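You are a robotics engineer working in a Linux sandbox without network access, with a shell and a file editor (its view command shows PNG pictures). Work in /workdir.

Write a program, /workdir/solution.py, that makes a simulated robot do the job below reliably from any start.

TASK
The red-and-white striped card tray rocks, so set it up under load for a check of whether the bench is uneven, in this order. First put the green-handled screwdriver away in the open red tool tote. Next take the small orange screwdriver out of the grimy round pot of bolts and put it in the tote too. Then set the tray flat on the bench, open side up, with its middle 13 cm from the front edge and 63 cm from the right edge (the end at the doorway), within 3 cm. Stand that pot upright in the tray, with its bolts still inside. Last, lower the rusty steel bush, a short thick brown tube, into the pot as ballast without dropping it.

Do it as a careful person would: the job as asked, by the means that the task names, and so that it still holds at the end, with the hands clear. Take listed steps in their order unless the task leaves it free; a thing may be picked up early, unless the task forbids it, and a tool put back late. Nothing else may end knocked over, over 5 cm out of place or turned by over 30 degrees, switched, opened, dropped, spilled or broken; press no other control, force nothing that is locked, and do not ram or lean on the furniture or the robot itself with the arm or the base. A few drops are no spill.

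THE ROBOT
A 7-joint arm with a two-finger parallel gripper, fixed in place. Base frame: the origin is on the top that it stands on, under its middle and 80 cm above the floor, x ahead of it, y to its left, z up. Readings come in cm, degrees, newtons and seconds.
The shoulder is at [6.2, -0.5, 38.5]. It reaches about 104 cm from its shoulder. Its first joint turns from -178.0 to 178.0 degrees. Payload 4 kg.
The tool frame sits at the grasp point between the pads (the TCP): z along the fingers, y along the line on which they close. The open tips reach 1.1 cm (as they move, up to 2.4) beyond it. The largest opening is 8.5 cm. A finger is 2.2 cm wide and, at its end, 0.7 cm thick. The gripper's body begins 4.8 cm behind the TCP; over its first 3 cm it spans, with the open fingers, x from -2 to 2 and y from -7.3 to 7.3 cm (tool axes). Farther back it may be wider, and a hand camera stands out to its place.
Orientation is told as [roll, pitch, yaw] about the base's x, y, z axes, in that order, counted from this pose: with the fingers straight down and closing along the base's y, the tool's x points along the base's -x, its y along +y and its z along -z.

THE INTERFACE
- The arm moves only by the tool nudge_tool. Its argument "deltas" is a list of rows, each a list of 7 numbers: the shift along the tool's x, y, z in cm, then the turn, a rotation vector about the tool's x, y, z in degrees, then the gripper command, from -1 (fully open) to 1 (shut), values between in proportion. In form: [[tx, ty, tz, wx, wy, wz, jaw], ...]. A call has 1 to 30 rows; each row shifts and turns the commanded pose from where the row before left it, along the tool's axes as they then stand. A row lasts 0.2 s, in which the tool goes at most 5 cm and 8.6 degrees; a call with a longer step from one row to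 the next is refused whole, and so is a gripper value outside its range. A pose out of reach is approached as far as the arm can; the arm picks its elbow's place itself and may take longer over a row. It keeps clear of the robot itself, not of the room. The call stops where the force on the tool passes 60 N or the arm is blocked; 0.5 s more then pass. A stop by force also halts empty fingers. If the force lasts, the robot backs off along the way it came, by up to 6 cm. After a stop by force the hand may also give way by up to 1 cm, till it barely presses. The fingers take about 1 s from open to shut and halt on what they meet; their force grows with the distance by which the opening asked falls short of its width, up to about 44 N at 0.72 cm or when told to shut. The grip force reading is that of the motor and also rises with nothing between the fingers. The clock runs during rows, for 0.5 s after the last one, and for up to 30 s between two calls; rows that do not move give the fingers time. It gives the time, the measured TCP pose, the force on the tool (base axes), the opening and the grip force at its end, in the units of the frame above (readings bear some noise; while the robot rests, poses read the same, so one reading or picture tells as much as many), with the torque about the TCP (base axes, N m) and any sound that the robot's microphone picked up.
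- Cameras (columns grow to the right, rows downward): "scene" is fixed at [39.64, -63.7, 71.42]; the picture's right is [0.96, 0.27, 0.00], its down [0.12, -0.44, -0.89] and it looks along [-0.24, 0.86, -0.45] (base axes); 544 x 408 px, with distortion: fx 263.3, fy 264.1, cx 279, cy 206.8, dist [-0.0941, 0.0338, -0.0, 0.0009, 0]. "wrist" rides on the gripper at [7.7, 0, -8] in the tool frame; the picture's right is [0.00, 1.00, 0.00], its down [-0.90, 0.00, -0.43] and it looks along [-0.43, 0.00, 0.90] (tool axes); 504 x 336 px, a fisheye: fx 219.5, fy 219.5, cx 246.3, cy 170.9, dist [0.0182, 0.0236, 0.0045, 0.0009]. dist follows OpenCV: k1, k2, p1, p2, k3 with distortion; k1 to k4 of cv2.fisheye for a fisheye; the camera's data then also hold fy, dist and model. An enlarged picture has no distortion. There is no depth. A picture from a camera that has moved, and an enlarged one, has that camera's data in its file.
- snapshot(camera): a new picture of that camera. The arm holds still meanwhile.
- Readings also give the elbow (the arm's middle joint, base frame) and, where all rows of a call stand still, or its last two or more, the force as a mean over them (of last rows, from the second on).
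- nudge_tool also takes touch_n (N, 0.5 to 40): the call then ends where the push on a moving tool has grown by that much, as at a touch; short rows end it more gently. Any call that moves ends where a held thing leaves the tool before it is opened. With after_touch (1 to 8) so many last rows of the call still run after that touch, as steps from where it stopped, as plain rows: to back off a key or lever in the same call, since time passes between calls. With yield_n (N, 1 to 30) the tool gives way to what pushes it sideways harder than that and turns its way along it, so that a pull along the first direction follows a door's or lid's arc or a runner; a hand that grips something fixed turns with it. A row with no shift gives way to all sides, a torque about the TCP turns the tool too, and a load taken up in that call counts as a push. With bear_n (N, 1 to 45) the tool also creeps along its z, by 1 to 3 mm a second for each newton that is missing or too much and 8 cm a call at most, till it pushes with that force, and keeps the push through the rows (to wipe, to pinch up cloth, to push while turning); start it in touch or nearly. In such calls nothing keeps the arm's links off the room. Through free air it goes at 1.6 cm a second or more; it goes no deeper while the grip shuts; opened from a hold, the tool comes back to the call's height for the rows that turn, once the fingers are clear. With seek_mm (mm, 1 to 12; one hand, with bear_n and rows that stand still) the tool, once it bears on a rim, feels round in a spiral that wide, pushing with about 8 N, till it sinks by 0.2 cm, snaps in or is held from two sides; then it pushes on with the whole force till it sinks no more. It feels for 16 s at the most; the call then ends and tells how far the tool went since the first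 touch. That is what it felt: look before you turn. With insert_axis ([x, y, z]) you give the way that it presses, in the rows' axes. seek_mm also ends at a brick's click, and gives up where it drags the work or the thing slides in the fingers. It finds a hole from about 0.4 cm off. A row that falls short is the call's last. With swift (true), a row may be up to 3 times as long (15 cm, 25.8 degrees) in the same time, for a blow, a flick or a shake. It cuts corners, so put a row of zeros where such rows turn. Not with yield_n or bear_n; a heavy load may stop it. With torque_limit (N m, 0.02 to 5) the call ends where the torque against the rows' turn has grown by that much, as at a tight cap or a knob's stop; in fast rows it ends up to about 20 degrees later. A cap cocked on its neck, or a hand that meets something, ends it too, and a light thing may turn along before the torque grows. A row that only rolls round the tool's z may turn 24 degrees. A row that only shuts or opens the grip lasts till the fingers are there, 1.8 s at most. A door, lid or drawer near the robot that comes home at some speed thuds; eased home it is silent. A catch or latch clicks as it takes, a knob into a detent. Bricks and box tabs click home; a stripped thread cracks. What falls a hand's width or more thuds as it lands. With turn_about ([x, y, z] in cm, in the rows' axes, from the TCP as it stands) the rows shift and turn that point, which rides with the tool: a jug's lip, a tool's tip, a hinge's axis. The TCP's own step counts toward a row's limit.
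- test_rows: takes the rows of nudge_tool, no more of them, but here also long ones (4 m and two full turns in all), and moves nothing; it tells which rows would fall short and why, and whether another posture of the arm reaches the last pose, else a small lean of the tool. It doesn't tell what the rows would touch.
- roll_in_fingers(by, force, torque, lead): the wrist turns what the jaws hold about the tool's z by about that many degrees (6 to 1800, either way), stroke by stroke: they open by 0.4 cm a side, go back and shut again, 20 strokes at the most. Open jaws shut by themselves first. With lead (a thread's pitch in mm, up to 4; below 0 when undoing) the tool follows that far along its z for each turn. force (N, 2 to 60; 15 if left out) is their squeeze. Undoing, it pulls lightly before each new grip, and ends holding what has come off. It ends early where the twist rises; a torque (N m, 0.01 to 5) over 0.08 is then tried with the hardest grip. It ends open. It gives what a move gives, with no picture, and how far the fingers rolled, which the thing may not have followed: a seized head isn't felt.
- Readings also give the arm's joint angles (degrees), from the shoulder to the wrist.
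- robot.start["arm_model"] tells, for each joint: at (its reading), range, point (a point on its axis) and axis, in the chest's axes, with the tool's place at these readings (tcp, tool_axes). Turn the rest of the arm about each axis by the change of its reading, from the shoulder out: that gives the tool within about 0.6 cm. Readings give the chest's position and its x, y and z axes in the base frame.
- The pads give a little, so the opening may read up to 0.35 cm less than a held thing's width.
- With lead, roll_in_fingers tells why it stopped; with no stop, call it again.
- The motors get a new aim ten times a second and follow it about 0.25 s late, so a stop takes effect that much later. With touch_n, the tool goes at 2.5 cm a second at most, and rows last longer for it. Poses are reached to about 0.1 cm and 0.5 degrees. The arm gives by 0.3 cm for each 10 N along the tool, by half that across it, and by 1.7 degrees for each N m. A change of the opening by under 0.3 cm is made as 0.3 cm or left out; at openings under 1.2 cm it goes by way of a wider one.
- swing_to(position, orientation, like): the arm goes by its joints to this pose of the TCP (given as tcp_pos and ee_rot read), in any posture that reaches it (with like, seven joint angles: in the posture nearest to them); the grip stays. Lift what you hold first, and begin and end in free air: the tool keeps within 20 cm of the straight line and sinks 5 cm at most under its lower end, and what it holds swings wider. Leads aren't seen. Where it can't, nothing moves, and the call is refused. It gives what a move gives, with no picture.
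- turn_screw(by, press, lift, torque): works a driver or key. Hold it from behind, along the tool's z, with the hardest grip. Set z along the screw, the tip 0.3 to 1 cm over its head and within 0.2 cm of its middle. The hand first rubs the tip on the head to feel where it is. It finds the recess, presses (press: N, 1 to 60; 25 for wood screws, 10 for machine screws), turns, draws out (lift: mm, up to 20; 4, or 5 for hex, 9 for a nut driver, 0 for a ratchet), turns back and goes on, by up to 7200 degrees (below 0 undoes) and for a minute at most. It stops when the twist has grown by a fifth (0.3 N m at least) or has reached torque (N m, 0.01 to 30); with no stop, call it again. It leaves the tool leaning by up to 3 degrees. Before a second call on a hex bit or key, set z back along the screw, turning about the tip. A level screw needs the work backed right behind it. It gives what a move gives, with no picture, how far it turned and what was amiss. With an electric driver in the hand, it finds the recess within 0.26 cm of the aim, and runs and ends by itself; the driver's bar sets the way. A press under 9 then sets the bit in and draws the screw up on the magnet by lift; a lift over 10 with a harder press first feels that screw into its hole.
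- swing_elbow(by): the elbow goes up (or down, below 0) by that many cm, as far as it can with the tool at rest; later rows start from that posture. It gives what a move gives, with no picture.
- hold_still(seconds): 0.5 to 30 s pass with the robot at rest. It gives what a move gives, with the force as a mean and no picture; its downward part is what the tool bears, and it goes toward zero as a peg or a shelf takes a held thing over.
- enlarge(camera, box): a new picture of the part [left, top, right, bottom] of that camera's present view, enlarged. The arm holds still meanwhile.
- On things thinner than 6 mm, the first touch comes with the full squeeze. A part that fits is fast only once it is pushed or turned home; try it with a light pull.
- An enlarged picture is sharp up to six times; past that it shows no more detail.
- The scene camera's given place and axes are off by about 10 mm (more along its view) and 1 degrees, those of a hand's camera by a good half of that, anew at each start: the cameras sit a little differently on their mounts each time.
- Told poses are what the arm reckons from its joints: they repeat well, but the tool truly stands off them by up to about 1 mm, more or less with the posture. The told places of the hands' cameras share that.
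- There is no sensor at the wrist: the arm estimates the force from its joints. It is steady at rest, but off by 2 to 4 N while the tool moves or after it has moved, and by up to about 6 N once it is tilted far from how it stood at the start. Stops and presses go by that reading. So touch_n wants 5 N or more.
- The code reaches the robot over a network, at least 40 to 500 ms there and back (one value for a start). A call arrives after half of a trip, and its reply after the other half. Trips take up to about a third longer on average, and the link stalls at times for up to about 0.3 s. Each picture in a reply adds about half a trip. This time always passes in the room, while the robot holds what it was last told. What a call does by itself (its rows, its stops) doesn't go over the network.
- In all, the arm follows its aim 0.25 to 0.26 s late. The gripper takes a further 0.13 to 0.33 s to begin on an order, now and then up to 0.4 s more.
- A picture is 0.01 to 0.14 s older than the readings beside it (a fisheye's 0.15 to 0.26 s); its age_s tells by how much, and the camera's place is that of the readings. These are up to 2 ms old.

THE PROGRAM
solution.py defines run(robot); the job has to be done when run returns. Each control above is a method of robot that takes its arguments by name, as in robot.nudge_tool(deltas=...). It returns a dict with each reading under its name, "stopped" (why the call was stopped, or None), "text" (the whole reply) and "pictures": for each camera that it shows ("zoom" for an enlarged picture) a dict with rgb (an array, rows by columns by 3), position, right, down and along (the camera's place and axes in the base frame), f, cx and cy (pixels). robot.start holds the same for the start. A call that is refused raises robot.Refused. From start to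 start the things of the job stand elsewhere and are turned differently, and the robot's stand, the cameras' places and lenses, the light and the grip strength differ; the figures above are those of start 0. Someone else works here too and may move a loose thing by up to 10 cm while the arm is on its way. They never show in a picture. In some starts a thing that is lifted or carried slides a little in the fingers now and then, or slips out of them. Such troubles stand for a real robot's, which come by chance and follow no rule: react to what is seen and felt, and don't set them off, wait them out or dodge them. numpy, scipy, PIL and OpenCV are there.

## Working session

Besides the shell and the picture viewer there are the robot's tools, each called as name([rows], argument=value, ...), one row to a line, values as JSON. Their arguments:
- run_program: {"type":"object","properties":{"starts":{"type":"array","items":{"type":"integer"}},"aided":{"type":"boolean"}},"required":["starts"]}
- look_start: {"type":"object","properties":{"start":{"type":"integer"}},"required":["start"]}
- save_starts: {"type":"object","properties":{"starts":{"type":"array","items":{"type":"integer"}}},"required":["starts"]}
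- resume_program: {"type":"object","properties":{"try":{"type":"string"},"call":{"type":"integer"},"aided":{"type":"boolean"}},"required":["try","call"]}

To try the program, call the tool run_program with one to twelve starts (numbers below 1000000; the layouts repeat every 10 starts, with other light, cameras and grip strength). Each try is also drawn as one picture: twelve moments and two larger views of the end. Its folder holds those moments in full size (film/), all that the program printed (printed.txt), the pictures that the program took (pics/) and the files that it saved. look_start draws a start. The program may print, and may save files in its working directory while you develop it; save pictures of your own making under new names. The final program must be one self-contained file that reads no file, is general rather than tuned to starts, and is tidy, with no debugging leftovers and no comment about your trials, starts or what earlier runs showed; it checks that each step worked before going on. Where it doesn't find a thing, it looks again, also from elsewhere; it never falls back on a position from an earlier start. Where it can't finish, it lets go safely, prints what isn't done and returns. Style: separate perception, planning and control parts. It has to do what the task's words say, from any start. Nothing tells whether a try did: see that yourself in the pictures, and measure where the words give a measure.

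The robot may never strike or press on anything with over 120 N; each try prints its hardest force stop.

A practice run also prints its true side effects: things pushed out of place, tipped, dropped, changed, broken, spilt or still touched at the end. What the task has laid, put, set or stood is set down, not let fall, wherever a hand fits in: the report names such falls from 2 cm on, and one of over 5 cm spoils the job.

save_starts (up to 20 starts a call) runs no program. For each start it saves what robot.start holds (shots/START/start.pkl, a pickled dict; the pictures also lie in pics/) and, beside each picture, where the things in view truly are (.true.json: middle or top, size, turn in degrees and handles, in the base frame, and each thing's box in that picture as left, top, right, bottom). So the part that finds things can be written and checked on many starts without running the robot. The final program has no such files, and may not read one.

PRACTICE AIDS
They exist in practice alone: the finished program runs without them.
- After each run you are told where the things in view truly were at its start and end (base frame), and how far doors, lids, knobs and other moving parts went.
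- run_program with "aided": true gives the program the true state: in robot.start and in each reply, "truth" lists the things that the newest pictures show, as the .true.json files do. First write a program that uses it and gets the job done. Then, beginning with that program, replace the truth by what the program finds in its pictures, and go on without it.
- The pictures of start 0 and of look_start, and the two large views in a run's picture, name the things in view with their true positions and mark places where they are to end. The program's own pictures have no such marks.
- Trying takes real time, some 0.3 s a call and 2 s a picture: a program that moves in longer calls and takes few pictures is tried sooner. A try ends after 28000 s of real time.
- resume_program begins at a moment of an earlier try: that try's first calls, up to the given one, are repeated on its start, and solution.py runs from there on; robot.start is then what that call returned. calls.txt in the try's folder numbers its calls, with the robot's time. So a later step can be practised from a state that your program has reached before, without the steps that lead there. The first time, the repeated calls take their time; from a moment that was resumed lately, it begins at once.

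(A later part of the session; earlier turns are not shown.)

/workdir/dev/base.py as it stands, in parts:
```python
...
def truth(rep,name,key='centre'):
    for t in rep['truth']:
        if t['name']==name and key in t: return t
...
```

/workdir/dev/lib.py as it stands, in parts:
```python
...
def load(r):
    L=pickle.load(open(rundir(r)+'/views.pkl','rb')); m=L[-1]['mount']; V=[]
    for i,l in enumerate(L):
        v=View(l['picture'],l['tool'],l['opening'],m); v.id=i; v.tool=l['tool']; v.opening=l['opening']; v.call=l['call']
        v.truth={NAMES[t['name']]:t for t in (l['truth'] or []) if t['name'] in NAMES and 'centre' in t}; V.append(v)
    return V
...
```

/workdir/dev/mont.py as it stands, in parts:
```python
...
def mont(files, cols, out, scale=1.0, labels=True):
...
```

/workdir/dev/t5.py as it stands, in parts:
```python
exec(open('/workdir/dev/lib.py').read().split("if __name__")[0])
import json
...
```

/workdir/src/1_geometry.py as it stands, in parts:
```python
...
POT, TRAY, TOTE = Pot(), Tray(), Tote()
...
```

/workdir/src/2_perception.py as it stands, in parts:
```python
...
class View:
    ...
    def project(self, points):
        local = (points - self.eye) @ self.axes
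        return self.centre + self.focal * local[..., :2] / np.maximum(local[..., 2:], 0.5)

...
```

```bash
cd /workdir; cat dev/lg.sh dev/bolts.py dev/lib.py dev/build.sh; ls runs runs/010_start22 runs/010_start22/film; dev/lg.sh 010_start22 all | tail -50 | cut -c1-220
```

```text
#!/bin/bash
# usage: lg.sh run_dir [all]
f=$(ls -d /workdir/runs/$1* | tail -1)/log.txt
if [ "$2" = all ]; then cut -c1-175 $f; else cut -c1-175 $f | grep -v "^   #" ; fi
import sys,pickle,glob
for r in sys.argv[1:]:
    d=sorted(glob.glob(f'/workdir/runs/{r}*'))[-1]; L=pickle.load(open(d+'/views.pkl','rb')); last=None; print(d)
    for i,l in enumerate(L):
        T=l['truth'] or []; pot=[t for t in T if t['name']=='grimy bolt pot']
        B=[t for t in T if t['name']=='dark bolt']
        if not pot or not B: continue
        p=pot[0]['centre']; s=sorted((t.get('id',''),[round(a-b,1) for a,b in zip(t['centre'],p)],t['yaw'],t['tilt']) for t in B)
        if s!=last: print(i,l['call'],'pot tilt',pot[0]['tilt'],[x[1:] for x in s])
        last=s
import sys,pickle,time,glob,os
os.chdir('/workdir')
exec(''.join(open(f).read() for f in sorted(glob.glob('src/[1-3]_*.py'))))
sys.path.insert(0,'dev'); from mont import mont
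np.set_printoptions(suppress=True,precision=2,linewidth=200)
NAMES={"green screwdriver": GREEN, "small orange screwdriver": ORANGE, "striped card tray": TRAY, "grimy bolt pot": POT, "rusty steel bush": BUSH, "open red tool tote": TOTE}
def rundir(r): return r if os.path.isdir(r) else sorted(glob.glob(f'runs/{r}*'))[-1]
def load(r):
    L=pickle.load(open(rundir(r)+'/views.pkl','rb')); m=L[-1]['mount']; V=[]
    for i,l in enumerate(L):
        v=View(l['picture'],l['tool'],l['opening'],m); v.id=i; v.tool=l['tool']; v.opening=l['opening']; v.call=l['call']
        v.truth={NAMES[t['name']]:t for t in (l['truth'] or []) if t['name'] in NAMES and 'centre' in t}; V.append(v)
    return V
def centre(shape,pose): return to_base(pose,(0,0,{GREEN:5.45,ORANGE:2.6,TRAY:1.05,POT:3.3,BUSH:0,TOTE:9}[shape]))
def draw(v,items=(),k=1,gamma=0.8):
    im=(255*(v.rgb[...,::-1]/255.)**gamma).astype(np.uint8); im=cv2.resize(im,None,fx=k,fy=k,interpolation=cv2.INTER_CUBIC)
    for (shape,f),c in zip(items,[(0,255,0),(255,0,255),(0,255,255),(255,255,0)]):
        f=frame_of(np.array(f,float)) if np.ndim(f)==1 else f
        p,t,s=shape.outline(((v.eye-f[:3,3])@f[:3,:3])[None])
        for q in v.project(carried(f,p[0][s[0]])): cv2.circle(im,tuple(np.round((q+.5)*k-.5).astype(int)),1,c,-1)
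    cv2.putText(im,'v%d'%v.id,(5,40),0,.6,(0,255,255),1)
    return im
def show(s): return None if s is None else f"{s.pose} e{s.edges:.2f} c{s.colour:.2f} s{s.seen:.2f}"
if __name__=='__main__':
    V=load(sys.argv[1]); ids=[int(a) for a in sys.argv[3:]] or range(len(V))
    mont([draw(V[i]) for i in ids],min(len(ids),int(sys.argv[2])),'view/a.png',min(1,3.6/int(sys.argv[2])),False)
#!/bin/bash
cd /workdir
cat src/[1-5]_*.py > solution.py
if [ "$1" != final ]; then cat dev/tail.py >> solution.py; fi
if [ -n "$2" ]; then cat $2 >> solution.py; fi
python3 -m py_compile solution.py && wc -l solution.py
runs:
002_start1
003_start3
004_start3
005_start0
005_start1
005_start12
005_start5
006_start1
007_start1
008_start1
009_start0
009_start2
009_start3
009_start4
010_start10
010_start17
010_start18
010_start22

runs/010_start22:
calls.txt
film
film.png
log.txt
pics
printed.txt
solution.py
views.pkl

runs/010_start22/film:
00_0s.png
01_25s.png
02_61s.png
03_85s.png
04_109s.png
05_137s.png
06_172s.png
07_220s.png
08_278s.png
09_329s.png
10_411s.png
11_510s.png
   #234 swing 0  t452.2 p[31.61, 47.54, 15.27] r[0.0, 0.0, 179.9] F[-1.0, -2.8, 0.7] w8.52/0.0 q [48, -14, 85, -166, -49, 107]  
   #235 nudge 2  t453.7 p[31.61, 47.54, 15.27] r[0.0, 0.0, 179.9] F[-1.0, -2.4, 0.9] w6.44/0.1 q [48, -15, 85, -166, -49, 107]  
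   #236 nudge 10 10 t456.4 p[31.6, 47.57, 10.74] r[0.1, 0.0, 179.9] F[-0.4, -1.8, 0.3] w6.44/0.0 q [54, -23, 86, -154, -46, 99]  
 find_again steel bush v[36] [31.71 47.59  3.53  0.    0.    0.  ] e0.84 c0.91 s1.00 ERR [0.01 0.09 0.23] tyaw -135.0 ttilt 0/0 0.2s
 glance (steel bush) -> 0.11 0.2s
   #239 nudge 10 10 t460.6 p[31.71, 47.56, 6.24] r[0.0, 0.0, 179.9] F[-1.7, -0.7, 0.5] w6.44/0.0 q [58, -21, 86, -153, -41, 98]  
   #240 nudge 2  t462.9 p[31.72, 47.59, 6.28] r[0.0, 0.0, 179.9] F[-1.1, -1.2, 1.3] w4.2/42.8 q [58, -21, 86, -153, -41, 98]  
      truth in hand [0.   0.11 2.98] at [31.7, 47.5, 4.5] tilt 0
   #241 nudge 3  t464.2 p[31.7, 47.61, 7.48] r[0.0, 0.0, 179.9] F[-1.8, -1.1, -2.7] w4.2/43.2 q [57, -21, 86, -153, -42, 98]  
CARRY (F([32.14 33.53  4.28] z[0. 0. 1.]))
   #242 nudge 3  t465.5 p[31.73, 47.55, 10.77] r[0.0, 0.0, 179.9] F[0.1, -0.8, -3.8] w4.2/43.3 q [54, -22, 86, -154, -46, 99]  
 find_in_hand steel bush v[37] [31.66 47.59  7.83 -0.1   0.29 -0.15] e0.89 c1.00 s0.74 ERR [-0.04  0.09  0.03] tyaw -135.0 ttilt 0/0 0.3s
 in_hand (steel bush) -> F([-0.07 -0.02  2.93] z[ 0.01 -0.   -1.  ]) 0.3s
   #246 nudge 2  t469.3 p[31.79, 45.73, 10.78] r[-0.1, 0.0, 179.9] F[-0.7, -1.2, -2.6] w4.2/42.8 q [52, -23, 89, -154, -44, 99]  
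   #247 swing 0  t470.5 p[31.76, 45.75, 10.76] r[0.0, 0.0, 179.9] F[-0.8, -0.5, -1.8] w4.2/43.2 q [51, -17, 89, -160, -42, 104]  
   #248 nudge 2  t471.6 p[31.84, 43.8, 10.81] r[-0.1, 0.0, 179.9] F[-1.4, -1.2, -4.2] w4.2/42.5 q [50, -19, 93, -157, -40, 102]  
   #249 nudge 3  t472.8 p[31.8, 43.87, 14.63] r[-0.1, 0.0, 179.9] F[-0.7, -0.9, -3.8] w4.2/43.3 q [47, -25, 92, -155, -46, 100]  
 find_in_hand steel bush v[38] [31.73 43.9  11.73 -0.1   0.29 -0.15] e0.84 c1.00 s0.75 ERR [-0.07  0.1   0.03] tyaw -135.0 ttilt 0/0 0.2s
 in_hand (steel bush) -> F([-0.07 -0.02  2.93] z[ 0.01 -0.   -1.  ]) 0.2s
   #253 nudge 4  t477.0 p[32.01, 39.14, 14.67] r[0.0, 0.0, 180.0] F[-1.1, -0.7, -2.5] w4.2/43.2 q [44, -25, 100, -154, -42, 101]  
   #254 swing 0  t478.1 p[31.99, 39.12, 14.67] r[0.1, -0.1, -179.7] F[-0.8, -4.0, -2.0] w4.2/43.3 q [43, -19, 100, -160, -40, 106]  
   #255 nudge 4  t479.6 p[32.13, 33.57, 14.73] r[0.0, 0.1, 179.8] F[-1.6, -2.7, -3.7] w4.2/43.6 q [40, -25, 109, -153, -36, 103]  
   #256 swing 0  t480.9 p[32.1, 33.6, 14.69] r[0.1, 0.0, 179.9] F[-0.3, -1.4, -3.5] w4.2/43.0 q [39, -17, 109, -161, -35, 110]  
 find_in_hand steel bush v[39] [32.   33.62 11.72 -0.2   0.29 -0.25] e0.91 c0.99 s0.75 ERR [-0.1   0.12  0.02] tyaw -135.0 ttilt 0/0 0.2s
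 in_hand (steel bush) -> F([-0.1  -0.03  2.96] z[ 0.01 -0.   -1.  ]) 0.2s
 find_again pot of bolts v[40] [32.18 33.51  0.58  0.    0.    0.  ] e0.87 c1.00 s0.66 ERR [-0.02  0.11  0.18] tyaw 45.0 ttilt 0/0 0.1s
 glance (pot of bolts) -> 0.04 0.1s
SET_DOWN (F([32.18 33.51  4.28] z[0. 0. 1.]))
   #262 nudge 1  t485.9 p[32.28, 33.42, 14.69] r[-0.5, 0.2, 179.8] F[0.8, -0.9, -3.0] w4.2/42.5 q [39, -18, 110, -161, -34, 110]  
   #263 nudge 10 10 t488.6 p[32.25, 33.45, 9.75] r[0.0, 0.5, -179.7] F[0.3, -1.1, -3.2] w4.2/43.3 q [45, -17, 111, -152, -28, 103]  
   #264 nudge 21 6 t491.8 p[32.38, 33.43, 8.51] r[0.0, 0.5, -179.8] F[0.6, -1.5, -0.7] w4.2/42.6 q [47, -17, 111, -151, -26, 102] stopped in row 13: the force on the tool 
   #265 nudge 12 6 t493.3 p[32.31, 33.53, 8.39] r[-0.1, 0.0, -179.7] F[0.5, -1.7, -2.8] w4.2/42.9 q [47, -17, 111, -151, -26, 102] stopped in row 4: the force on the tool  
 lower (F([32.18 33.51  4.28] z[0. 0. 1.])) -> 1.18 0.0s
LET_GO ()
      truth rusty steel bush: [32.2, 33.5, 5.5] -> [32.6, 33.7, 5.1] yaw -131.0 tilt 14
   #267 nudge 2  t495.9 p[32.34, 33.45, 8.43] r[-0.2, 0.1, -179.8] F[-0.1, -0.4, 1.8] w5.76/0.3 q [47, -17, 111, -151, -26, 102]  
      truth grimy bolt pot: [32.1, 33.5, 3.7] -> [32.0, 34.2, 3.7] yaw 48.0 tilt 0
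      truth rusty steel bush: [32.6, 33.7, 5.1] -> [32.6, 35.2, 4.6] yaw -131.0 tilt 30
   #268 nudge 18 15 t500.1 p[32.33, 33.47, 17.47] r[-0.2, 0.1, -179.8] F[-1.7, -0.2, 1.4] w5.76/0.2 q [37, -25, 108, -156, -40, 107]  
   #269 nudge 2  t501.6 p[32.33, 33.48, 17.44] r[-0.2, 0.1, -179.8] F[-1.8, -0.3, 1.3] w8.52/0.1 q [37, -25, 108, -156, -40, 107]  
LOCATE (card tray)
   #270 nudge 6  t503.6 p[25.0, 30.47, 17.77] r[-2.8, 18.3, -161.0] F[-0.2, -3.0, 1.1] w8.52/0.0 q [24, 8, 136, -120, -10, 73]  
   #273 nudge 6  t507.0 p[31.04, 37.31, 19.07] r[10.8, -4.8, -168.1] F[0.3, -2.1, 0.6] w8.52/0.1 q [44, -25, 90, -158, -63, 115]  
   #274 swing 0  t508.2 p[31.03, 37.29, 19.04] r[10.9, -4.7, -168.1] F[0.4, -1.0, 0.8] w8.52/0.1 q [43, -19, 91, -162, -61, 119]  
 find_tray card tray v[41, 42] [ 32.21  33.87   0.   134.95   0.     0.  ] e0.63 c0.53 s1.00 ERR [0.01 0.17 0.05] tyaw 135.0 ttilt 0/0 0.6s
 find_pot pot of bolts v[41, 42] [31.95 34.33  0.46  0.    0.    0.  ] e0.83 c0.97 s1.00 ERR [-0.05  0.13  0.06] tyaw 48.0 ttilt 0/0 0.4s
 find_standing_bush steel bush v[41, 42] [32.71 35.82  3.91  0.    0.    0.  ] e0.29 c0.79 s1.00 ERR [ 0.11  0.62 -0.69] tyaw -131.0 ttilt 30/0 0.1s
 find_lying_bush steel bush v[41, 42] [ 30.83  35.11   2.6  -19.99  87.73   0.  ] e0.25 c0.56 s1.00 ERR [-1.77 -0.09 -2.  ] tyaw -131.0 ttilt 30/88 1.1s
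 find_bush_in_pot steel bush v[41, 42] [32.58 35.35  4.67 74.73 29.66  0.  ] e0.79 c0.79 s1.00 ERR [-0.02  0.15  0.08] tyaw -131.0 ttilt 30/30 2.4s
real 618 cpu 43
```

```bash
cd /workdir; dev/lg.sh 010_start10 | cut -c1-200 | head -120
```

```text
SURVEY ()
 find_tote tool tote v[1, 2, 3, 4, 5, 6] [64.6  65.82  0.   52.67  0.    0.  ] e0.92 c0.79 s1.00 ERR [0.1  0.02 0.  ] tyaw 53.0 ttilt 0/0 1.6s
 find_tray card tray v[2, 3, 4] [ 22.37  15.32   0.   -44.9    0.     0.  ] e0.69 c0.65 s1.00 ERR [-0.63 -0.58 -0.05] tyaw 135.0 ttilt 0/0 1.9s
 find_pot pot of bolts v[2, 3, 4] [45.34 38.22  0.25  0.    0.    0.  ] e0.79 c0.95 s1.00 ERR [0.04 0.02 0.25] tyaw 45.0 ttilt 0/0 2.5s
 find_standing_bush steel bush v[2, 3, 4] [20.72 32.78  3.54  0.    0.    0.  ] e0.91 c1.00 s1.00 ERR [0.12 0.08 0.24] tyaw 156.0 ttilt 0/0 2.0s
 find_screwdriver green screwdriver v[2, 3, 4] [ 19.87  19.46   2.61 141.6   98.94   0.  ] e0.84 c0.96 s1.00 ERR [-0.25 -0.2  -0.74] tyaw 135.0 ttilt 4/99 0.9s
 find_screwdriver orange screwdriver v[2, 3, 4] [ 43.09  38.59   4.78  -3.81 127.37   0.  ] e0.51 c0.83 s1.00 ERR [-0.15  0.25  0.11] tyaw 60.0 ttilt 58/127 0.8s
LOCATE (green screwdriver)
 find_screwdriver green screwdriver v[7, 8] [ 19.67  19.43   2.1  135.4   86.71   0.  ] e0.80 c1.00 s1.00 ERR [-0.1   0.25 -0.09] tyaw 135.0 ttilt 4/87 0.7s
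PUT_AWAY (green screwdriver)
 grasp (green screwdriver) -> (Grasp([20.74 18.87  3.69] z[-0.53  0.28 -0.8 ] x[ 0.5  -0.65 -0.57] c2.6), None) 0.3s
 tote_path (green screwdriver) -> (0.03, 0.94, (F([68.41 56.63 27.5 ] z[ 0.4   0.3  -0.86]), F([68.41 56.63 17.5 ] z[ 0.4   0.3  -0.86]), F([66.49 56.21 14.69] z[ 0.22  0.34 -
TAKE_HOLD (green screwdriver, Grasp([20.74 18.87  3.69] z[-0.53  0.28 -0.8 ] x[ 0.5  -0.65 -0.57] c2.6))
 find_again green screwdriver v[9] [ 19.59  19.42   2.1  135.4   86.71   0.  ] e0.57 c1.00 s1.00 ERR [-0.18  0.24 -0.09] tyaw 135.0 ttilt 4/87 0.2s
 glance (green screwdriver) -> 0.08 0.2s
      truth in hand [-4.43 -0.03  4.72] at [16.0, 23.1, 3.6] tilt 4
CARRY (F([69.21 57.23 15.77] z[ 0.2   0.96 -0.18]))
 find_again tool tote v[10] [64.51 65.84  0.   52.93  0.    0.  ] e0.89 c0.65 s0.52 ERR [0.01 0.04 0.  ] tyaw 53.0 ttilt 0/0 0.4s
 glance (tool tote) -> 0.09 0.4s
 lower (F([65.76 60.09  2.44] z[-0.39  0.91 -0.12])) -> -0.36 0.0s
LET_GO (1.00)
 find_screwdriver green screwdriver v[11, 12] [ 65.92  59.78   3.36 112.99  99.8    0.  ] e0.49 c0.96 s1.00 ERR [ 0.02 -0.18  0.93] tyaw 115.0 ttilt 30/100 0.8s
LOCATE (orange screwdriver)
 find_screwdriver orange screwdriver v[13, 14] [ 43.18  38.5    4.69  -5.93 122.68   0.  ] e0.63 c0.93 s1.00 ERR [0.06 0.07 0.18] tyaw 60.0 ttilt 58/123 0.6s
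PUT_AWAY (orange screwdriver)
 grasp (orange screwdriver) -> (Grasp([43.19 38.5   5.93] z[-0.01  0.   -1.  ] x[-0.99  0.1   0.01] c0.0), None) 0.2s
 tote_path (orange screwdriver) -> (0.22, 0.92, (F([51.01 62.31 27.51] z[ 0.22  0.41 -0.88]), F([51.01 62.31 17.51] z[ 0.22  0.41 -0.88]), F([50.98 60.   14.59] z[ 0.28  0.31 
TAKE_HOLD (orange screwdriver, Grasp([43.19 38.5   5.93] z[-0.01  0.   -1.  ] x[-0.99  0.1   0.01] c0.0))
 find_again orange screwdriver v[15] [ 43.24  38.52   4.69  -5.93 122.68   0.  ] e0.54 c0.82 s1.00 ERR [0.12 0.09 0.18] tyaw 60.0 ttilt 58/123 0.1s
 glance (orange screwdriver) -> 0.06 0.1s
      truth in hand [-2.08  0.    2.84] at [45.3, 38.3, 4.3] tilt 58
CARRY (F([51.29 62.82 16.41] z[ 0.9   0.4  -0.19]))
 find_again tool tote v[16] [64.55 65.78  0.   52.65  0.    0.  ] e0.87 c0.75 s0.69 ERR [ 0.05 -0.02  0.  ] tyaw 53.0 ttilt 0/0 0.4s
 glance (tool tote) -> 0.07 0.5s
 lower (F([55.03 59.9   2.28] z[ 0.93 -0.29 -0.23])) -> -0.38 0.0s
LET_GO (1.00)
      truth small orange screwdriver: [57.5, 59.2, 1.3] -> [57.5, 59.2, 0.9] yaw 70.0 tilt 88
 find_screwdriver orange screwdriver v[17, 18] [ 55.26  60.33   0.64 -17.21  97.62   0.  ] e0.62 c0.85 s1.00 ERR [ 0.22  0.37 -0.6 ] tyaw 70.0 ttilt 88/98 0.6s
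LOCATE (card tray)
 find_tray card tray v[19, 20] [ 23.13  16.04   0.   134.95   0.     0.  ] e0.83 c0.73 s1.00 ERR [ 0.13  0.14 -0.05] tyaw 135.0 ttilt 0/0 0.9s
 find_pot pot of bolts v[19, 20] None 0.0s
LOCATE (pot of bolts)
 find_pot pot of bolts v[21, 22] [45.34 38.26  0.18  0.    0.    0.  ] e0.81 c1.00 s1.00 ERR [0.04 0.06 0.18] tyaw 45.0 ttilt 0/0 1.3s
 find_standing_bush steel bush v[21, 22] None 0.0s
 find_lying_bush steel bush v[21, 22] None 0.0s
 find_bush_in_pot steel bush v[21, 22] None 2.2s
LOCATE (steel bush)
 find_standing_bush steel bush v[23, 24] [20.67 32.8   3.4   0.    0.    0.  ] e0.91 c0.97 s1.00 ERR [0.07 0.1  0.1 ] tyaw 156.0 ttilt 0/0 0.5s
SET_TRAY ()
 tray_goal ([32.65 34.04  0.  ]) -> ([ 32.25  34.04   0.   135.     0.     0.  ], (steel bush)) 0.1s
PARK (steel bush, [ 32.25  34.04   0.   135.     0.     0.  ])
 parking_spots (steel bush) -> ([35.06 47.2   0.  ], [37.89 48.61  0.  ], [39.3  51.44  0.  ], [42.13 48.61  0.  ], [39.3  45.78  0.  ]) 0.0s
 grasp (steel bush) -> (Grasp([20.67 32.8   6.14] z[ 0.  0. -1.] x[-0.97  0.26  0.  ] c0.0), F([35.06 47.2   3.3 ] z[0. 0. 1.])) 0.3s
TAKE_HOLD (steel bush, Grasp([20.67 32.8   6.14] z[ 0.  0. -1.] x[-0.97  0.26  0.  ] c0.0))
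 find_again steel bush v[25] [20.63 32.8   3.4   0.    0.    0.  ] e0.84 c0.61 s1.00 ERR [0.03 0.1  0.1 ] tyaw 156.0 ttilt 0/0 0.2s
 glance (steel bush) -> 0.04 0.2s
      truth in hand [0.11 0.01 2.75] at [20.6, 32.8, 4.6] tilt 0
CARRY (F([35.06 47.2   3.3 ] z[0. 0. 1.]))
 find_in_hand steel bush v[26] [20.71 32.85  4.67  0.   -0.31  0.01] e0.79 c0.43 s0.72 ERR [0.11 0.05 0.07] tyaw 156.0 ttilt 0/0 0.3s
 in_hand (steel bush) -> F([0.   0.07 2.68] z[-0.   -0.01 -1.  ]) 0.3s
 find_in_hand steel bush v[27] [35.03 47.27  4.61 -0.   -0.16  0.21] e0.78 c0.39 s0.73 ERR [0.03 0.07 0.11] tyaw 156.0 ttilt 0/0 0.2s
 in_hand (steel bush) -> F([0.03 0.05 2.7 ] z[-0. -0. -1.]) 0.3s
SET_DOWN (F([35.06 47.2   3.3 ] z[0. 0. 1.]))
 lower (F([35.06 47.2   3.3 ] z[0. 0. 1.])) -> 0.08 0.0s
LET_GO ()
LOCATE (card tray)
 find_tray card tray v[28, 29] [ 23.13  16.04   0.   134.9    0.     0.  ] e0.80 c0.66 s1.00 ERR [ 0.13  0.14 -0.05] tyaw 135.0 ttilt 0/0 0.8s
 find_pot pot of bolts v[28, 29] None 0.0s
LOCATE (pot of bolts)
 find_pot pot of bolts v[30, 31] [45.34 38.26  0.16  0.    0.    0.  ] e0.80 c1.00 s1.00 ERR [0.04 0.06 0.16] tyaw 45.0 ttilt 0/0 0.8s
 find_standing_bush steel bush v[30, 31] [35.1  47.23  3.49  0.    0.    0.  ] e0.46 c0.65 s0.29 ERR [0.1  0.03 0.19] tyaw 156.0 ttilt 0/0 0.2s
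 find_lying_bush steel bush v[30, 31] [34.01 46.37  1.43 26.84 87.22  0.  ] e0.23 c0.97 s0.56 ERR [-0.99 -0.83 -1.87] tyaw 156.0 ttilt 0/87 1.0s
 find_bush_in_pot steel bush v[30, 31] None 2.1s
LOCATE (steel bush)
 find_standing_bush steel bush v[32, 33] [35.12 47.23  3.39  0.    0.    0.  ] e0.89 c0.88 s1.00 ERR [0.12 0.03 0.09] tyaw 156.0 ttilt 0/0 0.4s
SET_TRAY ()
 tray_goal ([32.65 34.04  0.  ]) -> ([ 32.25  34.04   0.   135.     0.     0.  ], ()) 0.1s
 grasp (card tray) -> (Grasp([25.15 21.57  3.17] z[ 0.  0. -1.] x[ 0.71 -0.71  0.  ] c1.2), F([32.25 34.04  0.  ] z[0. 0. 1.])) 0.3s
TAKE_HOLD (card tray, Grasp([25.15 21.57  3.17] z[ 0.  0. -1.] x[ 0.71 -0.71  0.  ] c1.2))
 find_again card tray v[34] [ 23.14  15.99   0.   134.95   0.     0.  ] e0.85 c0.76 s0.88 ERR [ 0.14  0.09 -0.05] tyaw 135.0 ttilt 0/0 0.3s
 glance (card tray) -> 0.05 0.3s
      truth in hand [2.4  5.25 2.11] at [23.1, 16.1, 2.3] tilt 0
CARRY (F([32.25 34.04  0.  ] z[0. 0. 1.]))
 find_in_hand card tray v[35] [ 23.23  16.15  30.1  135.     0.2   -0.11] e0.78 c0.72 s0.67 ERR [0.13 0.05 0.05] tyaw 135.0 ttilt 0/0 0.3s
 in_hand (card tray) -> F([2.54 5.09 3.19] z[-0.    0.01 -1.  ]) 0.3s
 find_in_hand card tray v[36] [ 32.52  34.11  29.95 134.9    0.3   -0.41] e0.80 c0.65 s0.67 ERR [0.21 0.01 0.  ] tyaw 135.0 ttilt 0/1 0.3s
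 in_hand (card tray) -> F([2.55 5.08 3.18] z[-0.    0.01 -1.  ]) 0.3s
SET_DOWN (F([32.25 34.04  0.  ] z[0. 0. 1.]))
 lower (F([32.25 34.04  0.  ] z[0. 0. 1.])) -> 0.09 0.0s
LET_GO ()
LOCATE (card tray)
 find_tray card tray v[37, 38] [ 32.18  34.06   0.   134.94   0.     0.  ] e0.79 c0.71 s1.00 ERR [ 0.18  0.06 -0.05] tyaw 135.0 ttilt 0/0 0.9s
 find_pot pot of bolts v[37, 38] [45.38 38.23  0.12  0.    0.    0.  ] e0.77 c0.83 s0.97 ERR [0.08 0.03 0.12] tyaw 45.0 ttilt 0/0 0.3s
 find_standing_bush steel bush v[37, 38] [35.13 47.14  3.52  0.    0.    0.  ] e0.89 c0.77 s1.00 ERR [ 0.13 -0.06  0.22] tyaw 156.0 ttilt 0/0 0.2s
STAND_POT ()
 grasp (pot of bolts) -> (Grasp([50.43 38.23  6.15] z[ 0.  0. -1.] x[ 0. -1.  0.] c0.0), F([32.18 34.06  0.4 ] z[0. 0. 1.])) 0.4s
TAKE_HOLD (pot of bolts, Grasp([50.43 38.23  6.15] z[ 0.  0. -1.] x[ 0. -1.  0.] c0.0))
 find_again pot of bolts v[39] [45.32 38.18  0.12  0.    0.    0.  ] e0.81 c1.00 s0.85 ERR [ 0.02 -0.02  0.12] tyaw 45.0 ttilt 0/0 0.1s
 glance (pot of bolts) -> 0.08 0.2s
      truth in hand [0.02 4.59 3.11] at [45.7, 38.2, 4.2] tilt 3
CARRY (F([32.18 34.06  0.4 ] z[0. 0. 1.]))
 find_in_hand pot of bolts v[40] [45.45 38.36  2.96 -0.42 -0.78  0.99] e0.73 c0.99 s0.56 ERR [-0.29  0.2  -0.14] tyaw 45.0 ttilt 3/1 0.2s
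 in_hand (pot of bolts) -> F([-0.16  4.84  6.59] z[ 0.02  0.02 -1.  ]) 0.2s
 find_in_hand pot of bolts v[41] [45.52 38.39  3.52 -0.42 -0.92  0.95] e0.71 c0.99 s0.56 ERR [-0.24  0.14 -0.18] tyaw 45.0 ttilt 3/1 0.2s
 in_hand (pot of bolts) -> F([-0.19  4.83  6.59] z[ 0.02  0.02 -1.  ]) 0.3s
 find_in_hand pot of bolts v[42] [32.24 33.91  3.39 -0.   -0.93 -0.05] e0.75 c1.00 s0.56 ERR [-0.32  0.11 -0.12] tyaw 45.0 ttilt 2/1 0.3s
 in_hand (pot of bolts) -> F([-0.12  4.79  6.56] z[ 0.02  0.04 -1.  ]) 0.3s
 find_again card tray v[43] [ 32.12  34.05   0.   134.89   0.     0.  ] e0.71 c0.69 s0.43 ERR [ 0.12  0.05 -0.05] tyaw 135.0 ttilt 0/0 0.3s
 glance (card tray) -> 0.06 0.3s
 lower (F([31.62 33.56  0.4 ] z[0. 0. 1.])) -> -0.12 0.0s
LET_GO ()
LOCATE (card tray)
 find_tray card tray v[44, 45] [ 32.02  33.89   0.   134.85   0.     0.  ] e0.66 c0.58 s1.00 ERR [ 0.22  0.09 -0.05] tyaw 135.0 ttilt 0/0 0.7s
 find_pot pot of bolts v[44, 45] [31.99 33.49  0.58  0.    0.    0.  ] e0.79 c0.98 s1.00 ERR [ 0.09 -0.01  0.18] tyaw 45.0 ttilt 0/0 0.4s
 find_standing_bush steel bush v[44, 45] [35.14 47.19  3.45  0.    0.    0.  ] e0.90 c0.79 s1.00 ERR [ 0.14 -0.01  0.15] tyaw 156.0 ttilt 0/0 0.2s
LOWER_BUSH ()
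 grasp (steel bush) -> (Grasp([35.14 47.19  6.19] z[ 0.  0. -1.] x[1. 0. 0.] c0.0), F([31.99 33.49  4.28] z[0. 0. 1.])) 0.7s
TAKE_HOLD (steel bush, Grasp([35.14 47.19  6.19] z[ 0.  0. -1.] x[1. 0. 0.] c0.0))
 find_again steel bush v[46] [35.15 47.18  3.45  0.    0.    0.  ] e0.95 c0.99 s1.00 ERR [ 0.15 -0.02  0.15] tyaw 156.0 ttilt 0/0 0.2s
 glance (steel bush) -> 0.01 0.2s
```

```bash
cd /workdir; dev/lg.sh 010_start10 | cut -c1-200 | tail -n +121; dev/lg.sh 010_start10 | grep -n SETBACK; cat runs/010_start10/printed.txt; for s in 10 17 18 22; do python3 dev/bolts.py 010_start$s | tail -4; done
```

```text
      truth in hand [-0.09 -0.02  2.88] at [35.0, 47.2, 4.5] tilt 0
CARRY (F([31.99 33.49  4.28] z[0. 0. 1.]))
 find_in_hand steel bush v[47] [35.11 47.17  4.55  0.1   0.3   0.01] e0.92 c0.96 s0.66 ERR [ 0.11 -0.03  0.15] tyaw 157.0 ttilt 0/0 0.3s
 in_hand (steel bush) -> F([0.01 0.01 2.8 ] z[-0.   -0.01 -1.  ]) 0.3s
 find_in_hand steel bush v[48] [34.62 45.28 11.7   0.1  -0.1  -0.39] e0.90 c0.94 s0.68 ERR [ 0.02 -0.02  0.1 ] tyaw 157.0 ttilt 1/0 0.3s
 in_hand (steel bush) -> F([-0.04 -0.02  2.86] z[-0.   -0.01 -1.  ]) 0.3s
 find_in_hand steel bush v[49] [31.94 33.53 11.67  0.1  -0.25 -0.44] e0.89 c0.93 s0.68 ERR [0.04 0.03 0.07] tyaw 157.0 ttilt 1/1 0.3s
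 in_hand (steel bush) -> F([-0.04 -0.01  2.9 ] z[-0.   -0.01 -1.  ]) 0.3s
 find_again pot of bolts v[50] [32.04 33.47  0.58  0.    0.    0.  ] e0.89 c1.00 s0.68 ERR [ 0.14 -0.03  0.18] tyaw 45.0 ttilt 0/0 0.1s
 glance (pot of bolts) -> 0.05 0.1s
SET_DOWN (F([32.04 33.47  4.28] z[0. 0. 1.]))
 lower (F([32.04 33.47  4.28] z[0. 0. 1.])) -> 0.93 0.0s
LET_GO ()
      truth rusty steel bush: [32.0, 33.5, 5.2] -> [32.2, 33.7, 5.1] yaw 157.0 tilt 6
LOCATE (card tray)
 find_tray card tray v[51, 52] [ 32.04  33.92   0.   134.79   0.     0.  ] e0.66 c0.59 s1.00 ERR [0.24 0.12 0.05] tyaw 135.0 ttilt 0/0 0.7s
 find_pot pot of bolts v[51, 52] [32.58 33.58  0.54  0.   -6.13  0.44] e0.76 c0.99 s1.00 ERR [0.33 0.05 0.12] tyaw 45.0 ttilt 0/6 0.6s
 find_standing_bush steel bush v[51, 52] [32.3  33.64  4.55  0.    0.    0.  ] e0.53 c0.92 s1.00 ERR [ 0.1  -0.06 -0.55] tyaw 157.0 ttilt 6/0 0.2s
 find_lying_bush steel bush v[51, 52] [32.11 33.68  3.77 48.66 86.19  0.  ] e0.35 c0.71 s1.00 ERR [-0.09 -0.02 -1.33] tyaw 157.0 ttilt 6/86 0.9s
 find_bush_in_pot steel bush v[51, 52] [32.26 33.54  5.23 43.52 10.04  0.  ] e0.76 c0.90 s1.00 ERR [ 0.06 -0.16  0.13] tyaw 157.0 ttilt 6/10 2.5s
STAND_POT ()
!! SETBACK in grasp: there is no room to grasp the pot of bolts
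RECOVER ()
LOCATE (card tray)
 find_tray card tray v[53, 54] [ 32.02  33.93   0.   134.82   0.     0.  ] e0.66 c0.59 s1.00 ERR [0.22 0.13 0.05] tyaw 135.0 ttilt 0/0 0.7s
 find_pot pot of bolts v[53, 54] [32.   33.55  0.57  0.    0.    0.  ] e0.82 c1.00 s1.00 ERR [0.1  0.05 0.17] tyaw 45.0 ttilt 0/0 0.5s
 find_standing_bush steel bush v[53, 54] [32.2  33.65  4.5   0.    0.    0.  ] e0.53 c0.93 s1.00 ERR [ 0.   -0.05 -0.6 ] tyaw 157.0 ttilt 6/0 0.2s
 find_lying_bush steel bush v[53, 54] [32.08 33.77  3.86 46.38 84.95  0.  ] e0.37 c0.72 s1.00 ERR [-0.12  0.07 -1.24] tyaw 157.0 ttilt 6/85 1.0s
 find_bush_in_pot steel bush v[53, 54] [  32.37   33.74    5.2  -145.17   -5.84    0.  ] e0.84 c0.96 s1.00 ERR [0.17 0.04 0.1 ] tyaw 157.0 ttilt 6/6 2.3s
real 763 cpu 55
142:!! SETBACK in grasp: there is no room to grasp the pot of bolts
Setback: there is no room to grasp the pot of bolts
The job is done.
41 239 pot tilt 3 [([-1.0, -1.0, -2.2], 49.0, 2), ([-1.0, 1.3, -2.2], 42.0, 2), ([0.6, -2.1, -2.1], 45.0, 2)]
42 244 pot tilt 2 [([-1.1, -1.1, -2.1], 49.0, 2), ([-1.1, 1.2, -2.2], 42.0, 2), ([0.5, -2.1, -2.1], 45.0, 2)]
44 258 pot tilt 0 [([-1.2, 1.2, -2.2], 43.0, 0), ([-1.1, -1.1, -2.2], 49.0, 0), ([0.5, -2.1, -2.2], 45.0, 0)]
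51 296 pot tilt 0 [([-1.4, 1.3, -2.2], 41.0, 1), ([-1.2, -1.1, -2.2], 49.0, 1), ([0.5, -2.1, -2.2], 45.0, 1)]
41 249 pot tilt 3 [([-1.0, -1.0, -2.3], 49.0, 3), ([-1.0, 1.3, -2.3], 42.0, 3), ([0.6, -2.0, -2.2], 45.0, 3)]
42 254 pot tilt 2 [([-1.2, 1.2, -2.1], 42.0, 2), ([-1.1, -1.1, -2.1], 49.0, 2), ([0.5, -2.1, -2.1], 45.0, 2)]
44 268 pot tilt 0 [([-1.2, 1.3, -2.2], 43.0, 0), ([-1.1, -1.1, -2.2], 50.0, 0), ([0.5, -2.1, -2.2], 46.0, 0)]
51 308 pot tilt 0 [([-2.6, 2.0, -2.2], 62.0, 1), ([-1.1, -1.1, -2.2], 50.0, 1), ([0.6, -2.3, -2.2], 44.0, 1)]
43 261 pot tilt 0 [([0.1, 1.7, -2.2], -1.0, 0)]
45 273 pot tilt 0 [([-1.0, -1.8, -2.2], 2.0, 0), ([0.1, 1.7, -2.2], -1.0, 0)]
46 278 pot tilt 0 [([-1.5, 0.0, -2.2], 6.0, 0), ([-1.0, -1.8, -2.2], 2.0, 0), ([0.1, 1.7, -2.2], -1.0, 0)]
48 291 pot tilt 0 [([-1.7, 0.4, -2.2], 2.0, 0), ([-1.0, -2.5, -2.2], -3.0, 1), ([-0.2, 2.3, -2.2], 6.0, 1)]
36 238 pot tilt 0 [([0.4, -2.1, -2.2], 45.0, 0)]
38 252 pot tilt 0 [([-1.2, 1.3, -2.2], 42.0, 0), ([0.4, -2.1, -2.2], 45.0, 0)]
39 259 pot tilt 0 [([-1.2, -1.0, -2.2], 49.0, 0), ([-1.2, 1.3, -2.2], 42.0, 0), ([0.4, -2.1, -2.2], 45.0, 0)]
41 272 pot tilt 0 [([-1.9, 1.2, -2.2], 46.0, 1), ([-1.2, -1.5, -2.2], 52.0, 1), ([1.3, -2.4, -2.2], 42.0, 60)]
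```

```bash
cd /workdir; for s in 17 18 22; do echo "=== $s"; dev/lg.sh 010_start$s | grep -E "SETBACK|^[A-Z]|glance|in_hand \(|find_in_hand|lower|truth" | grep -v "^LOCATE" | cut -c1-150 | awk '{print}' | grep -vE "in_hand \(|^CARRY|^TAKE_HOLD|^LET_GO|^SET_DOWN" ; done | head -170
```

```text
=== 17
SURVEY ()
PUT_AWAY (green screwdriver)
 glance (green screwdriver) -> 0.30 0.2s
      truth in hand [-4.18 -0.01  4.29] at [16.1, 23.8, 3.7] tilt 4
 glance (tool tote) -> 0.12 0.4s
 lower (F([61.58 56.96  2.6 ] z[-0.28  0.95 -0.13])) -> -0.20 0.0s
      truth green screwdriver: [60.2, 61.7, 1.8] -> [60.2, 61.5, 1.5] yaw 109.0 tilt 30
PUT_AWAY (orange screwdriver)
 glance (orange screwdriver) -> 0.18 0.1s
      truth in hand [-2.1  -0.04  2.76] at [45.3, 38.2, 4.3] tilt 58
 glance (tool tote) -> 0.07 0.4s
 lower (F([52.08 58.67  2.23] z[ 0.87 -0.44 -0.23])) -> -0.32 0.0s
      truth small orange screwdriver: [54.3, 57.5, 1.3] -> [54.4, 57.6, 0.9] yaw 62.0 tilt 88
SET_TRAY ()
PARK (steel bush, [ 32.53  33.92   0.   135.02   0.     0.  ])
 glance (steel bush) -> 0.09 0.2s
      truth in hand [-0.   -0.02  2.84] at [32.0, 35.0, 4.5] tilt 0
 find_in_hand steel bush v[26] [31.95 34.96  4.54 -0.2   0.15 -0.  ] e0.84 c0.96 s0.73 ERR [ 0.05 -0.04  0.04] tyaw 87.0 ttilt 0/0 0.2s
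 find_in_hand steel bush v[27] [35.62 46.38  4.59 -0.2  -0.05  0.05] e0.83 c0.67 s0.75 ERR [ 0.02 -0.02  0.09] tyaw 87.0 ttilt 0/0 0.3s
 lower (F([35.64 46.37  3.3 ] z[0. 0. 1.])) -> 0.05 0.0s
SET_TRAY ()
 glance (card tray) -> 0.04 0.4s
      truth in hand [2.57 5.2  2.19] at [23.5, 16.9, 2.2] tilt 0
 find_in_hand card tray v[35] [ 23.56  17.01  29.95 135.4   -0.05  -0.46] e0.77 c0.63 s0.66 ERR [0.06 0.   0.  ] tyaw 135.0 ttilt 0/0 0.4s
 find_in_hand card tray v[36] [ 32.72  33.99  29.93 135.     0.    -0.76] e0.78 c0.63 s0.66 ERR [ 0.11  0.08 -0.02] tyaw 135.0 ttilt 0/1 0.3s
 lower (F([32.53 33.92  0.  ] z[0. 0. 1.])) -> 0.04 0.0s
STAND_POT ()
 glance (pot of bolts) -> 0.11 0.2s
      truth grimy bolt pot: [45.3, 38.2, 3.3] -> [45.6, 38.2, 3.4] yaw 45.0 tilt 1
      truth in hand [0.09 4.6  3.13] at [45.8, 38.1, 4.2] tilt 3
 find_in_hand pot of bolts v[40] [45.72 38.5   2.93 -0.2  -3.85  1.7 ] e0.74 c0.93 s0.54 ERR [-0.3   0.2  -0.18] tyaw 45.0 ttilt 3/4 0.3s
 find_in_hand pot of bolts v[41] [45.68 38.47  3.8  -0.21 -3.99  1.84] e0.70 c0.96 s0.54 ERR [-0.35  0.26 -0.21] tyaw 45.0 ttilt 3/4 0.2s
 find_in_hand pot of bolts v[42] [32.46 34.    3.41 -0.02 -0.05  0.23] e0.78 c1.00 s0.54 ERR [-0.34  0.18 -0.09] tyaw 45.0 ttilt 2/0 0.2s
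 glance (card tray) -> 0.06 0.3s
      truth striped card tray: [32.3, 33.8, 1.1] -> [32.1, 33.5, 1.1] yaw 135.0 tilt 0
 lower (F([32.02 33.48  0.4 ] z[0. 0. 1.])) -> -0.01 0.0s
      truth grimy bolt pot: [32.3, 33.2, 3.9] -> [32.3, 33.2, 3.7] yaw 46.0 tilt 0
LOWER_BUSH ()
 glance (steel bush) -> 0.05 0.2s
      truth in hand [-0.    0.01  2.9 ] at [35.8, 46.3, 4.5] tilt 0
 find_in_hand steel bush v[47] [35.84 46.36  4.56 -0.3   0.15 -0.3 ] e0.79 c0.59 s0.75 ERR [ 0.04 -0.04  0.06] tyaw 87.0 ttilt 0/0 0.3s
 find_in_hand steel bush v[48] [35.1  43.5  11.73 -0.2  -0.1  -0.2 ] e0.87 c0.96 s0.75 ERR [ 0.1  -0.    0.03] tyaw 87.0 ttilt 0/0 0.3s
 find_in_hand steel bush v[49] [32.37 33.27 11.78  0.3  -0.2   0.05] e0.79 c0.92 s0.75 ERR [ 0.07 -0.03  0.08] tyaw 88.0 ttilt 0/0 0.3s
 glance (pot of bolts) -> 0.06 0.2s
 lower (F([32.39 33.23  4.26] z[0. 0. 1.])) -> 1.35 0.0s
      truth rusty steel bush: [32.3, 33.3, 5.6] -> [32.5, 33.6, 5.1] yaw 82.0 tilt 14
      truth rusty steel bush: [32.5, 33.6, 5.1] -> [33.5, 34.0, 4.6] yaw 84.0 tilt 30
=== 18
SURVEY ()
PUT_AWAY (green screwdriver)
 glance (green screwdriver) -> 0.19 0.2s
      truth in hand [-4.27 -0.11  4.31] at [30.7, 8.9, 3.7] tilt 4
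 glance (tool tote) -> 0.04 0.4s
 lower (F([78.8  -3.33  2.6 ] z[ 0.48  0.87 -0.13])) -> -0.54 0.0s
      truth green screwdriver: [81.2, 1.1, 1.6] -> [81.3, 1.1, 1.5] yaw 64.0 tilt 30
PUT_AWAY (orange screwdriver)
 glance (orange screwdriver) -> 0.08 0.1s
      truth in hand [-2.22  0.05  2.79] at [54.0, -5.0, 4.3] tilt 58
 glance (tool tote) -> 0.06 0.4s
 lower (F([73.98  4.17  2.05] z[ 0.08 -0.98 -0.21])) -> -0.26 0.0s
      truth small orange screwdriver: [74.1, 1.6, 1.3] -> [74.2, 1.5, 0.9] yaw 5.0 tilt 88
SET_TRAY ()
PARK (steel bush, [41.76  1.24  0.   90.    0.    0.  ])
 glance (steel bush) -> 0.05 0.2s
      truth in hand [0.06 0.08 2.96] at [48.5, 3.7, 4.5] tilt 0
 find_in_hand steel bush v[24] [48.45  3.64  4.67 -0.2  -0.05 -0.29] e0.85 c0.54 s0.75 ERR [-0.05 -0.06  0.17] tyaw 3.0 ttilt 0/0 0.8s
 find_in_hand steel bush v[25] [53.07  7.61  4.67  0.1  -0.2  -0.39] e0.86 c0.59 s0.74 ERR [-0.03 -0.09  0.07] tyaw 3.0 ttilt 0/0 0.3s
 lower (F([53.04  7.56  3.3 ] z[0. 0. 1.])) -> 0.14 0.0s
SET_TRAY ()
 glance (card tray) -> 0.03 0.3s
      truth in hand [-2.5  -5.21  2.13] at [30.7, -1.1, 2.2] tilt 0
 find_in_hand card tray v[33] [30.61 -1.1   1.26 90.    0.21 -0.1 ] e0.75 c0.57 s0.49 ERR [-0.1   0.    0.01] tyaw 90.0 ttilt 0/0 0.2s
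 find_in_hand card tray v[34] [41.77  1.14  1.22 90.    0.71  0.15] e0.79 c0.56 s0.49 ERR [-0.03 -0.05 -0.03] tyaw 90.0 ttilt 0/1 0.2s
 lower (F([41.76  1.24  0.  ] z[0. 0. 1.])) -> 0.01 0.0s
STAND_POT ()
 glance (pot of bolts) -> 0.05 0.1s
      truth grimy bolt pot: [54.0, -5.0, 3.3] -> [53.9, -4.7, 3.4] yaw 1.0 tilt 1
      truth in hand [0.01 4.67 3.09] at [53.9, -4.6, 4.4] tilt 3
 find_in_hand pot of bolts v[38] [53.77 -4.91  3.04 -0.    2.29  1.18] e0.89 c1.00 s0.57 ERR [ 0.   -0.38 -0.06] tyaw 1.0 ttilt 3/3 0.3s
 find_in_hand pot of bolts v[39] [41.52  1.17  3.02 -0.1   2.95  1.19] e0.81 c1.00 s0.58 ERR [-0.01 -0.4  -0.08] tyaw 1.0 ttilt 3/3 0.2s
 glance (card tray) -> 0.07 0.2s
      truth striped card tray: [41.8, 1.2, 1.1] -> [42.3, 1.2, 1.1] yaw 89.0 tilt 0
 lower (F([42.62  1.16  0.4 ] z[0. 0. 1.])) -> -0.01 0.0s
LOWER_BUSH ()
 glance (steel bush) -> 0.02 0.2s
      truth in hand [-0.   -0.01  2.85] at [53.1, 7.5, 4.5] tilt 0
 find_in_hand steel bush v[44] [53.12  7.49  4.6  -0.2  -0.05 -0.35] e0.86 c0.62 s0.74 ERR [ 0.02 -0.01  0.1 ] tyaw 3.0 ttilt 0/0 0.3s
 find_in_hand steel bush v[45] [52.35  7.03 11.85 -0.2  -0.05 -0.35] e0.75 c0.56 s0.75 ERR [-0.05 -0.07  0.15] tyaw 3.0 ttilt 0/0 0.9s
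 find_in_hand steel bush v[46] [42.68  1.55 11.79 -0.2  -0.05 -0.35] e0.83 c0.47 s0.74 ERR [-0.02 -0.05  0.09] tyaw 3.0 ttilt 0/0 0.2s
 glance (pot of bolts) -> 0.03 0.2s
 lower (F([42.63  1.64  4.27] z[0. 0. 1.])) -> 1.44 0.0s
      truth grimy bolt pot: [42.7, 1.7, 3.7] -> [42.7, 1.4, 3.7] yaw 1.0 tilt 0
      truth rusty steel bush: [42.7, 1.7, 5.5] -> [42.4, 0.0, 4.7] yaw 40.0 tilt 32
=== 22
SURVEY ()
PUT_AWAY (green screwdriver)
 glance (green screwdriver) -> 0.10 0.2s
      truth in hand [-4.34  0.04  4.73] at [14.3, 25.7, 3.7] tilt 4
 glance (tool tote) -> 0.10 0.4s
 lower (F([61.81 57.27  2.43] z[-0.27  0.95 -0.12])) -> -0.33 0.0s
PUT_AWAY (orange screwdriver)
 glance (orange screwdriver) -> 0.05 0.1s
      truth in hand [-2.28 -0.12  2.7 ] at [45.4, 38.2, 4.3] tilt 58
 glance (tool tote) -> 0.16 0.4s
 lower (F([52.   58.88  2.23] z[ 0.87 -0.44 -0.23])) -> -0.30 0.0s
      truth small orange screwdriver: [54.4, 57.6, 1.4] -> [54.4, 57.7, 0.9] yaw 62.0 tilt 88
SET_TRAY ()
 glance (card tray) -> 0.12 0.5s
      truth in hand [2.64 5.26 1.96] at [21.7, 18.8, 2.3] tilt 0
 find_in_hand card tray v[25] [ 21.67  19.05  30.14 135.11   5.16   0.05] e0.79 c0.49 s0.66 ERR [ 0.11  0.12 -0.11] tyaw 135.0 ttilt 5/5 0.4s
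 find_in_hand card tray v[26] [ 32.77  33.93  30.1  135.1    5.07  -0.05] e0.81 c0.55 s0.66 ERR [ 0.01  0.1  -0.05] tyaw 135.0 ttilt 5/5 0.2s
 lower (F([32.47 33.99  0.  ] z[0. 0. 1.])) -> -0.05 0.0s
STAND_POT ()
 glance (pot of bolts) -> 0.09 0.2s
      truth in hand [0.13 4.61 3.04] at [45.7, 38.1, 4.4] tilt 3
 find_in_hand pot of bolts v[30] [45.49 38.41  2.95 -0.25 -2.57  1.02] e0.74 c1.00 s0.53 ERR [-0.36  0.25 -0.16] tyaw 45.0 ttilt 3/3 0.2s
 find_in_hand pot of bolts v[31] [45.51 38.48  3.84 -0.24 -2.44  0.88] e0.72 c1.00 s0.54 ERR [-0.33  0.23 -0.17] tyaw 45.0 ttilt 3/3 0.2s
 find_in_hand pot of bolts v[32] [32.35 34.    3.62  0.15  0.33 -0.02] e0.78 c1.00 s0.53 ERR [-0.33  0.2  -0.18] tyaw 45.0 ttilt 1/0 0.2s
 glance (card tray) -> 0.12 0.3s
 lower (F([31.94 33.62  0.4 ] z[0. 0. 1.])) -> -0.16 0.0s
LOWER_BUSH ()
 glance (steel bush) -> 0.11 0.2s
      truth in hand [0.   0.11 2.98] at [31.7, 47.5, 4.5] tilt 0
 find_in_hand steel bush v[37] [31.66 47.59  7.83 -0.1   0.29 -0.15] e0.89 c1.00 s0.74 ERR [-0.04  0.09  0.03] tyaw -135.0 ttilt 0/0 0.3s
 find_in_hand steel bush v[38] [31.73 43.9  11.73 -0.1   0.29 -0.15] e0.84 c1.00 s0.75 ERR [-0.07  0.1   0.03] tyaw -135.0 ttilt 0/0 0.2s
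 find_in_hand steel bush v[39] [32.   33.62 11.72 -0.2   0.29 -0.25] e0.91 c0.99 s0.75 ERR [-0.1   0.12  0.02] tyaw -135.0 ttilt 0/0 0.2s
 glance (pot of bolts) -> 0.04 0.1s
 lower (F([32.18 33.51  4.28] z[0. 0. 1.])) -> 1.18 0.0s
      truth rusty steel bush: [32.2, 33.5, 5.5] -> [32.6, 33.7, 5.1] yaw -131.0 tilt 14
      truth grimy bolt pot: [32.1, 33.5, 3.7] -> [32.0, 34.2, 3.7] yaw 48.0 tilt 0
      truth rusty steel bush: [32.6, 33.7, 5.1] -> [32.6, 35.2, 4.6] yaw -131.0 tilt 30
```

```bash
cd /workdir; cat > dev/b1.py <<'E'
exec(open('/workdir/dev/lib.py').read().split("if __name__")[0])
ims=[]
for r,ids in (('010_start10',[21,22,44,45]),('010_start17',[21,22,44,45]),('010_start18',[41,42,43,47]),('010_start22',[13,14,34,35])):
    V=load(r)
    for i in ids:
        v=V[i]
        if POT not in v.truth: ims.append(np.zeros((300,300,3),np.uint8)); continue
        c=np.array(v.truth[POT]['centre'])-(0,0,2.2)
        g=np.stack(np.meshgrid(np.linspace(-6,6,300),np.linspace(6,-6,300),[0]),-1)[:,:,0]+c
        im=cv2.remap(v.rgb[...,::-1],v.project(g).astype(np.float32),None,cv2.INTER_CUBIC)
        im=(255*(im/255.)**0.6).astype(np.uint8); cv2.putText(im,f'{r[-2:]} v{i}',(3,15),0,.5,(0,255,255)); ims.append(im)
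mont(ims,4,'view/a.png',1,False)
E
python3 dev/b1.py
```

```text
(no output)
```

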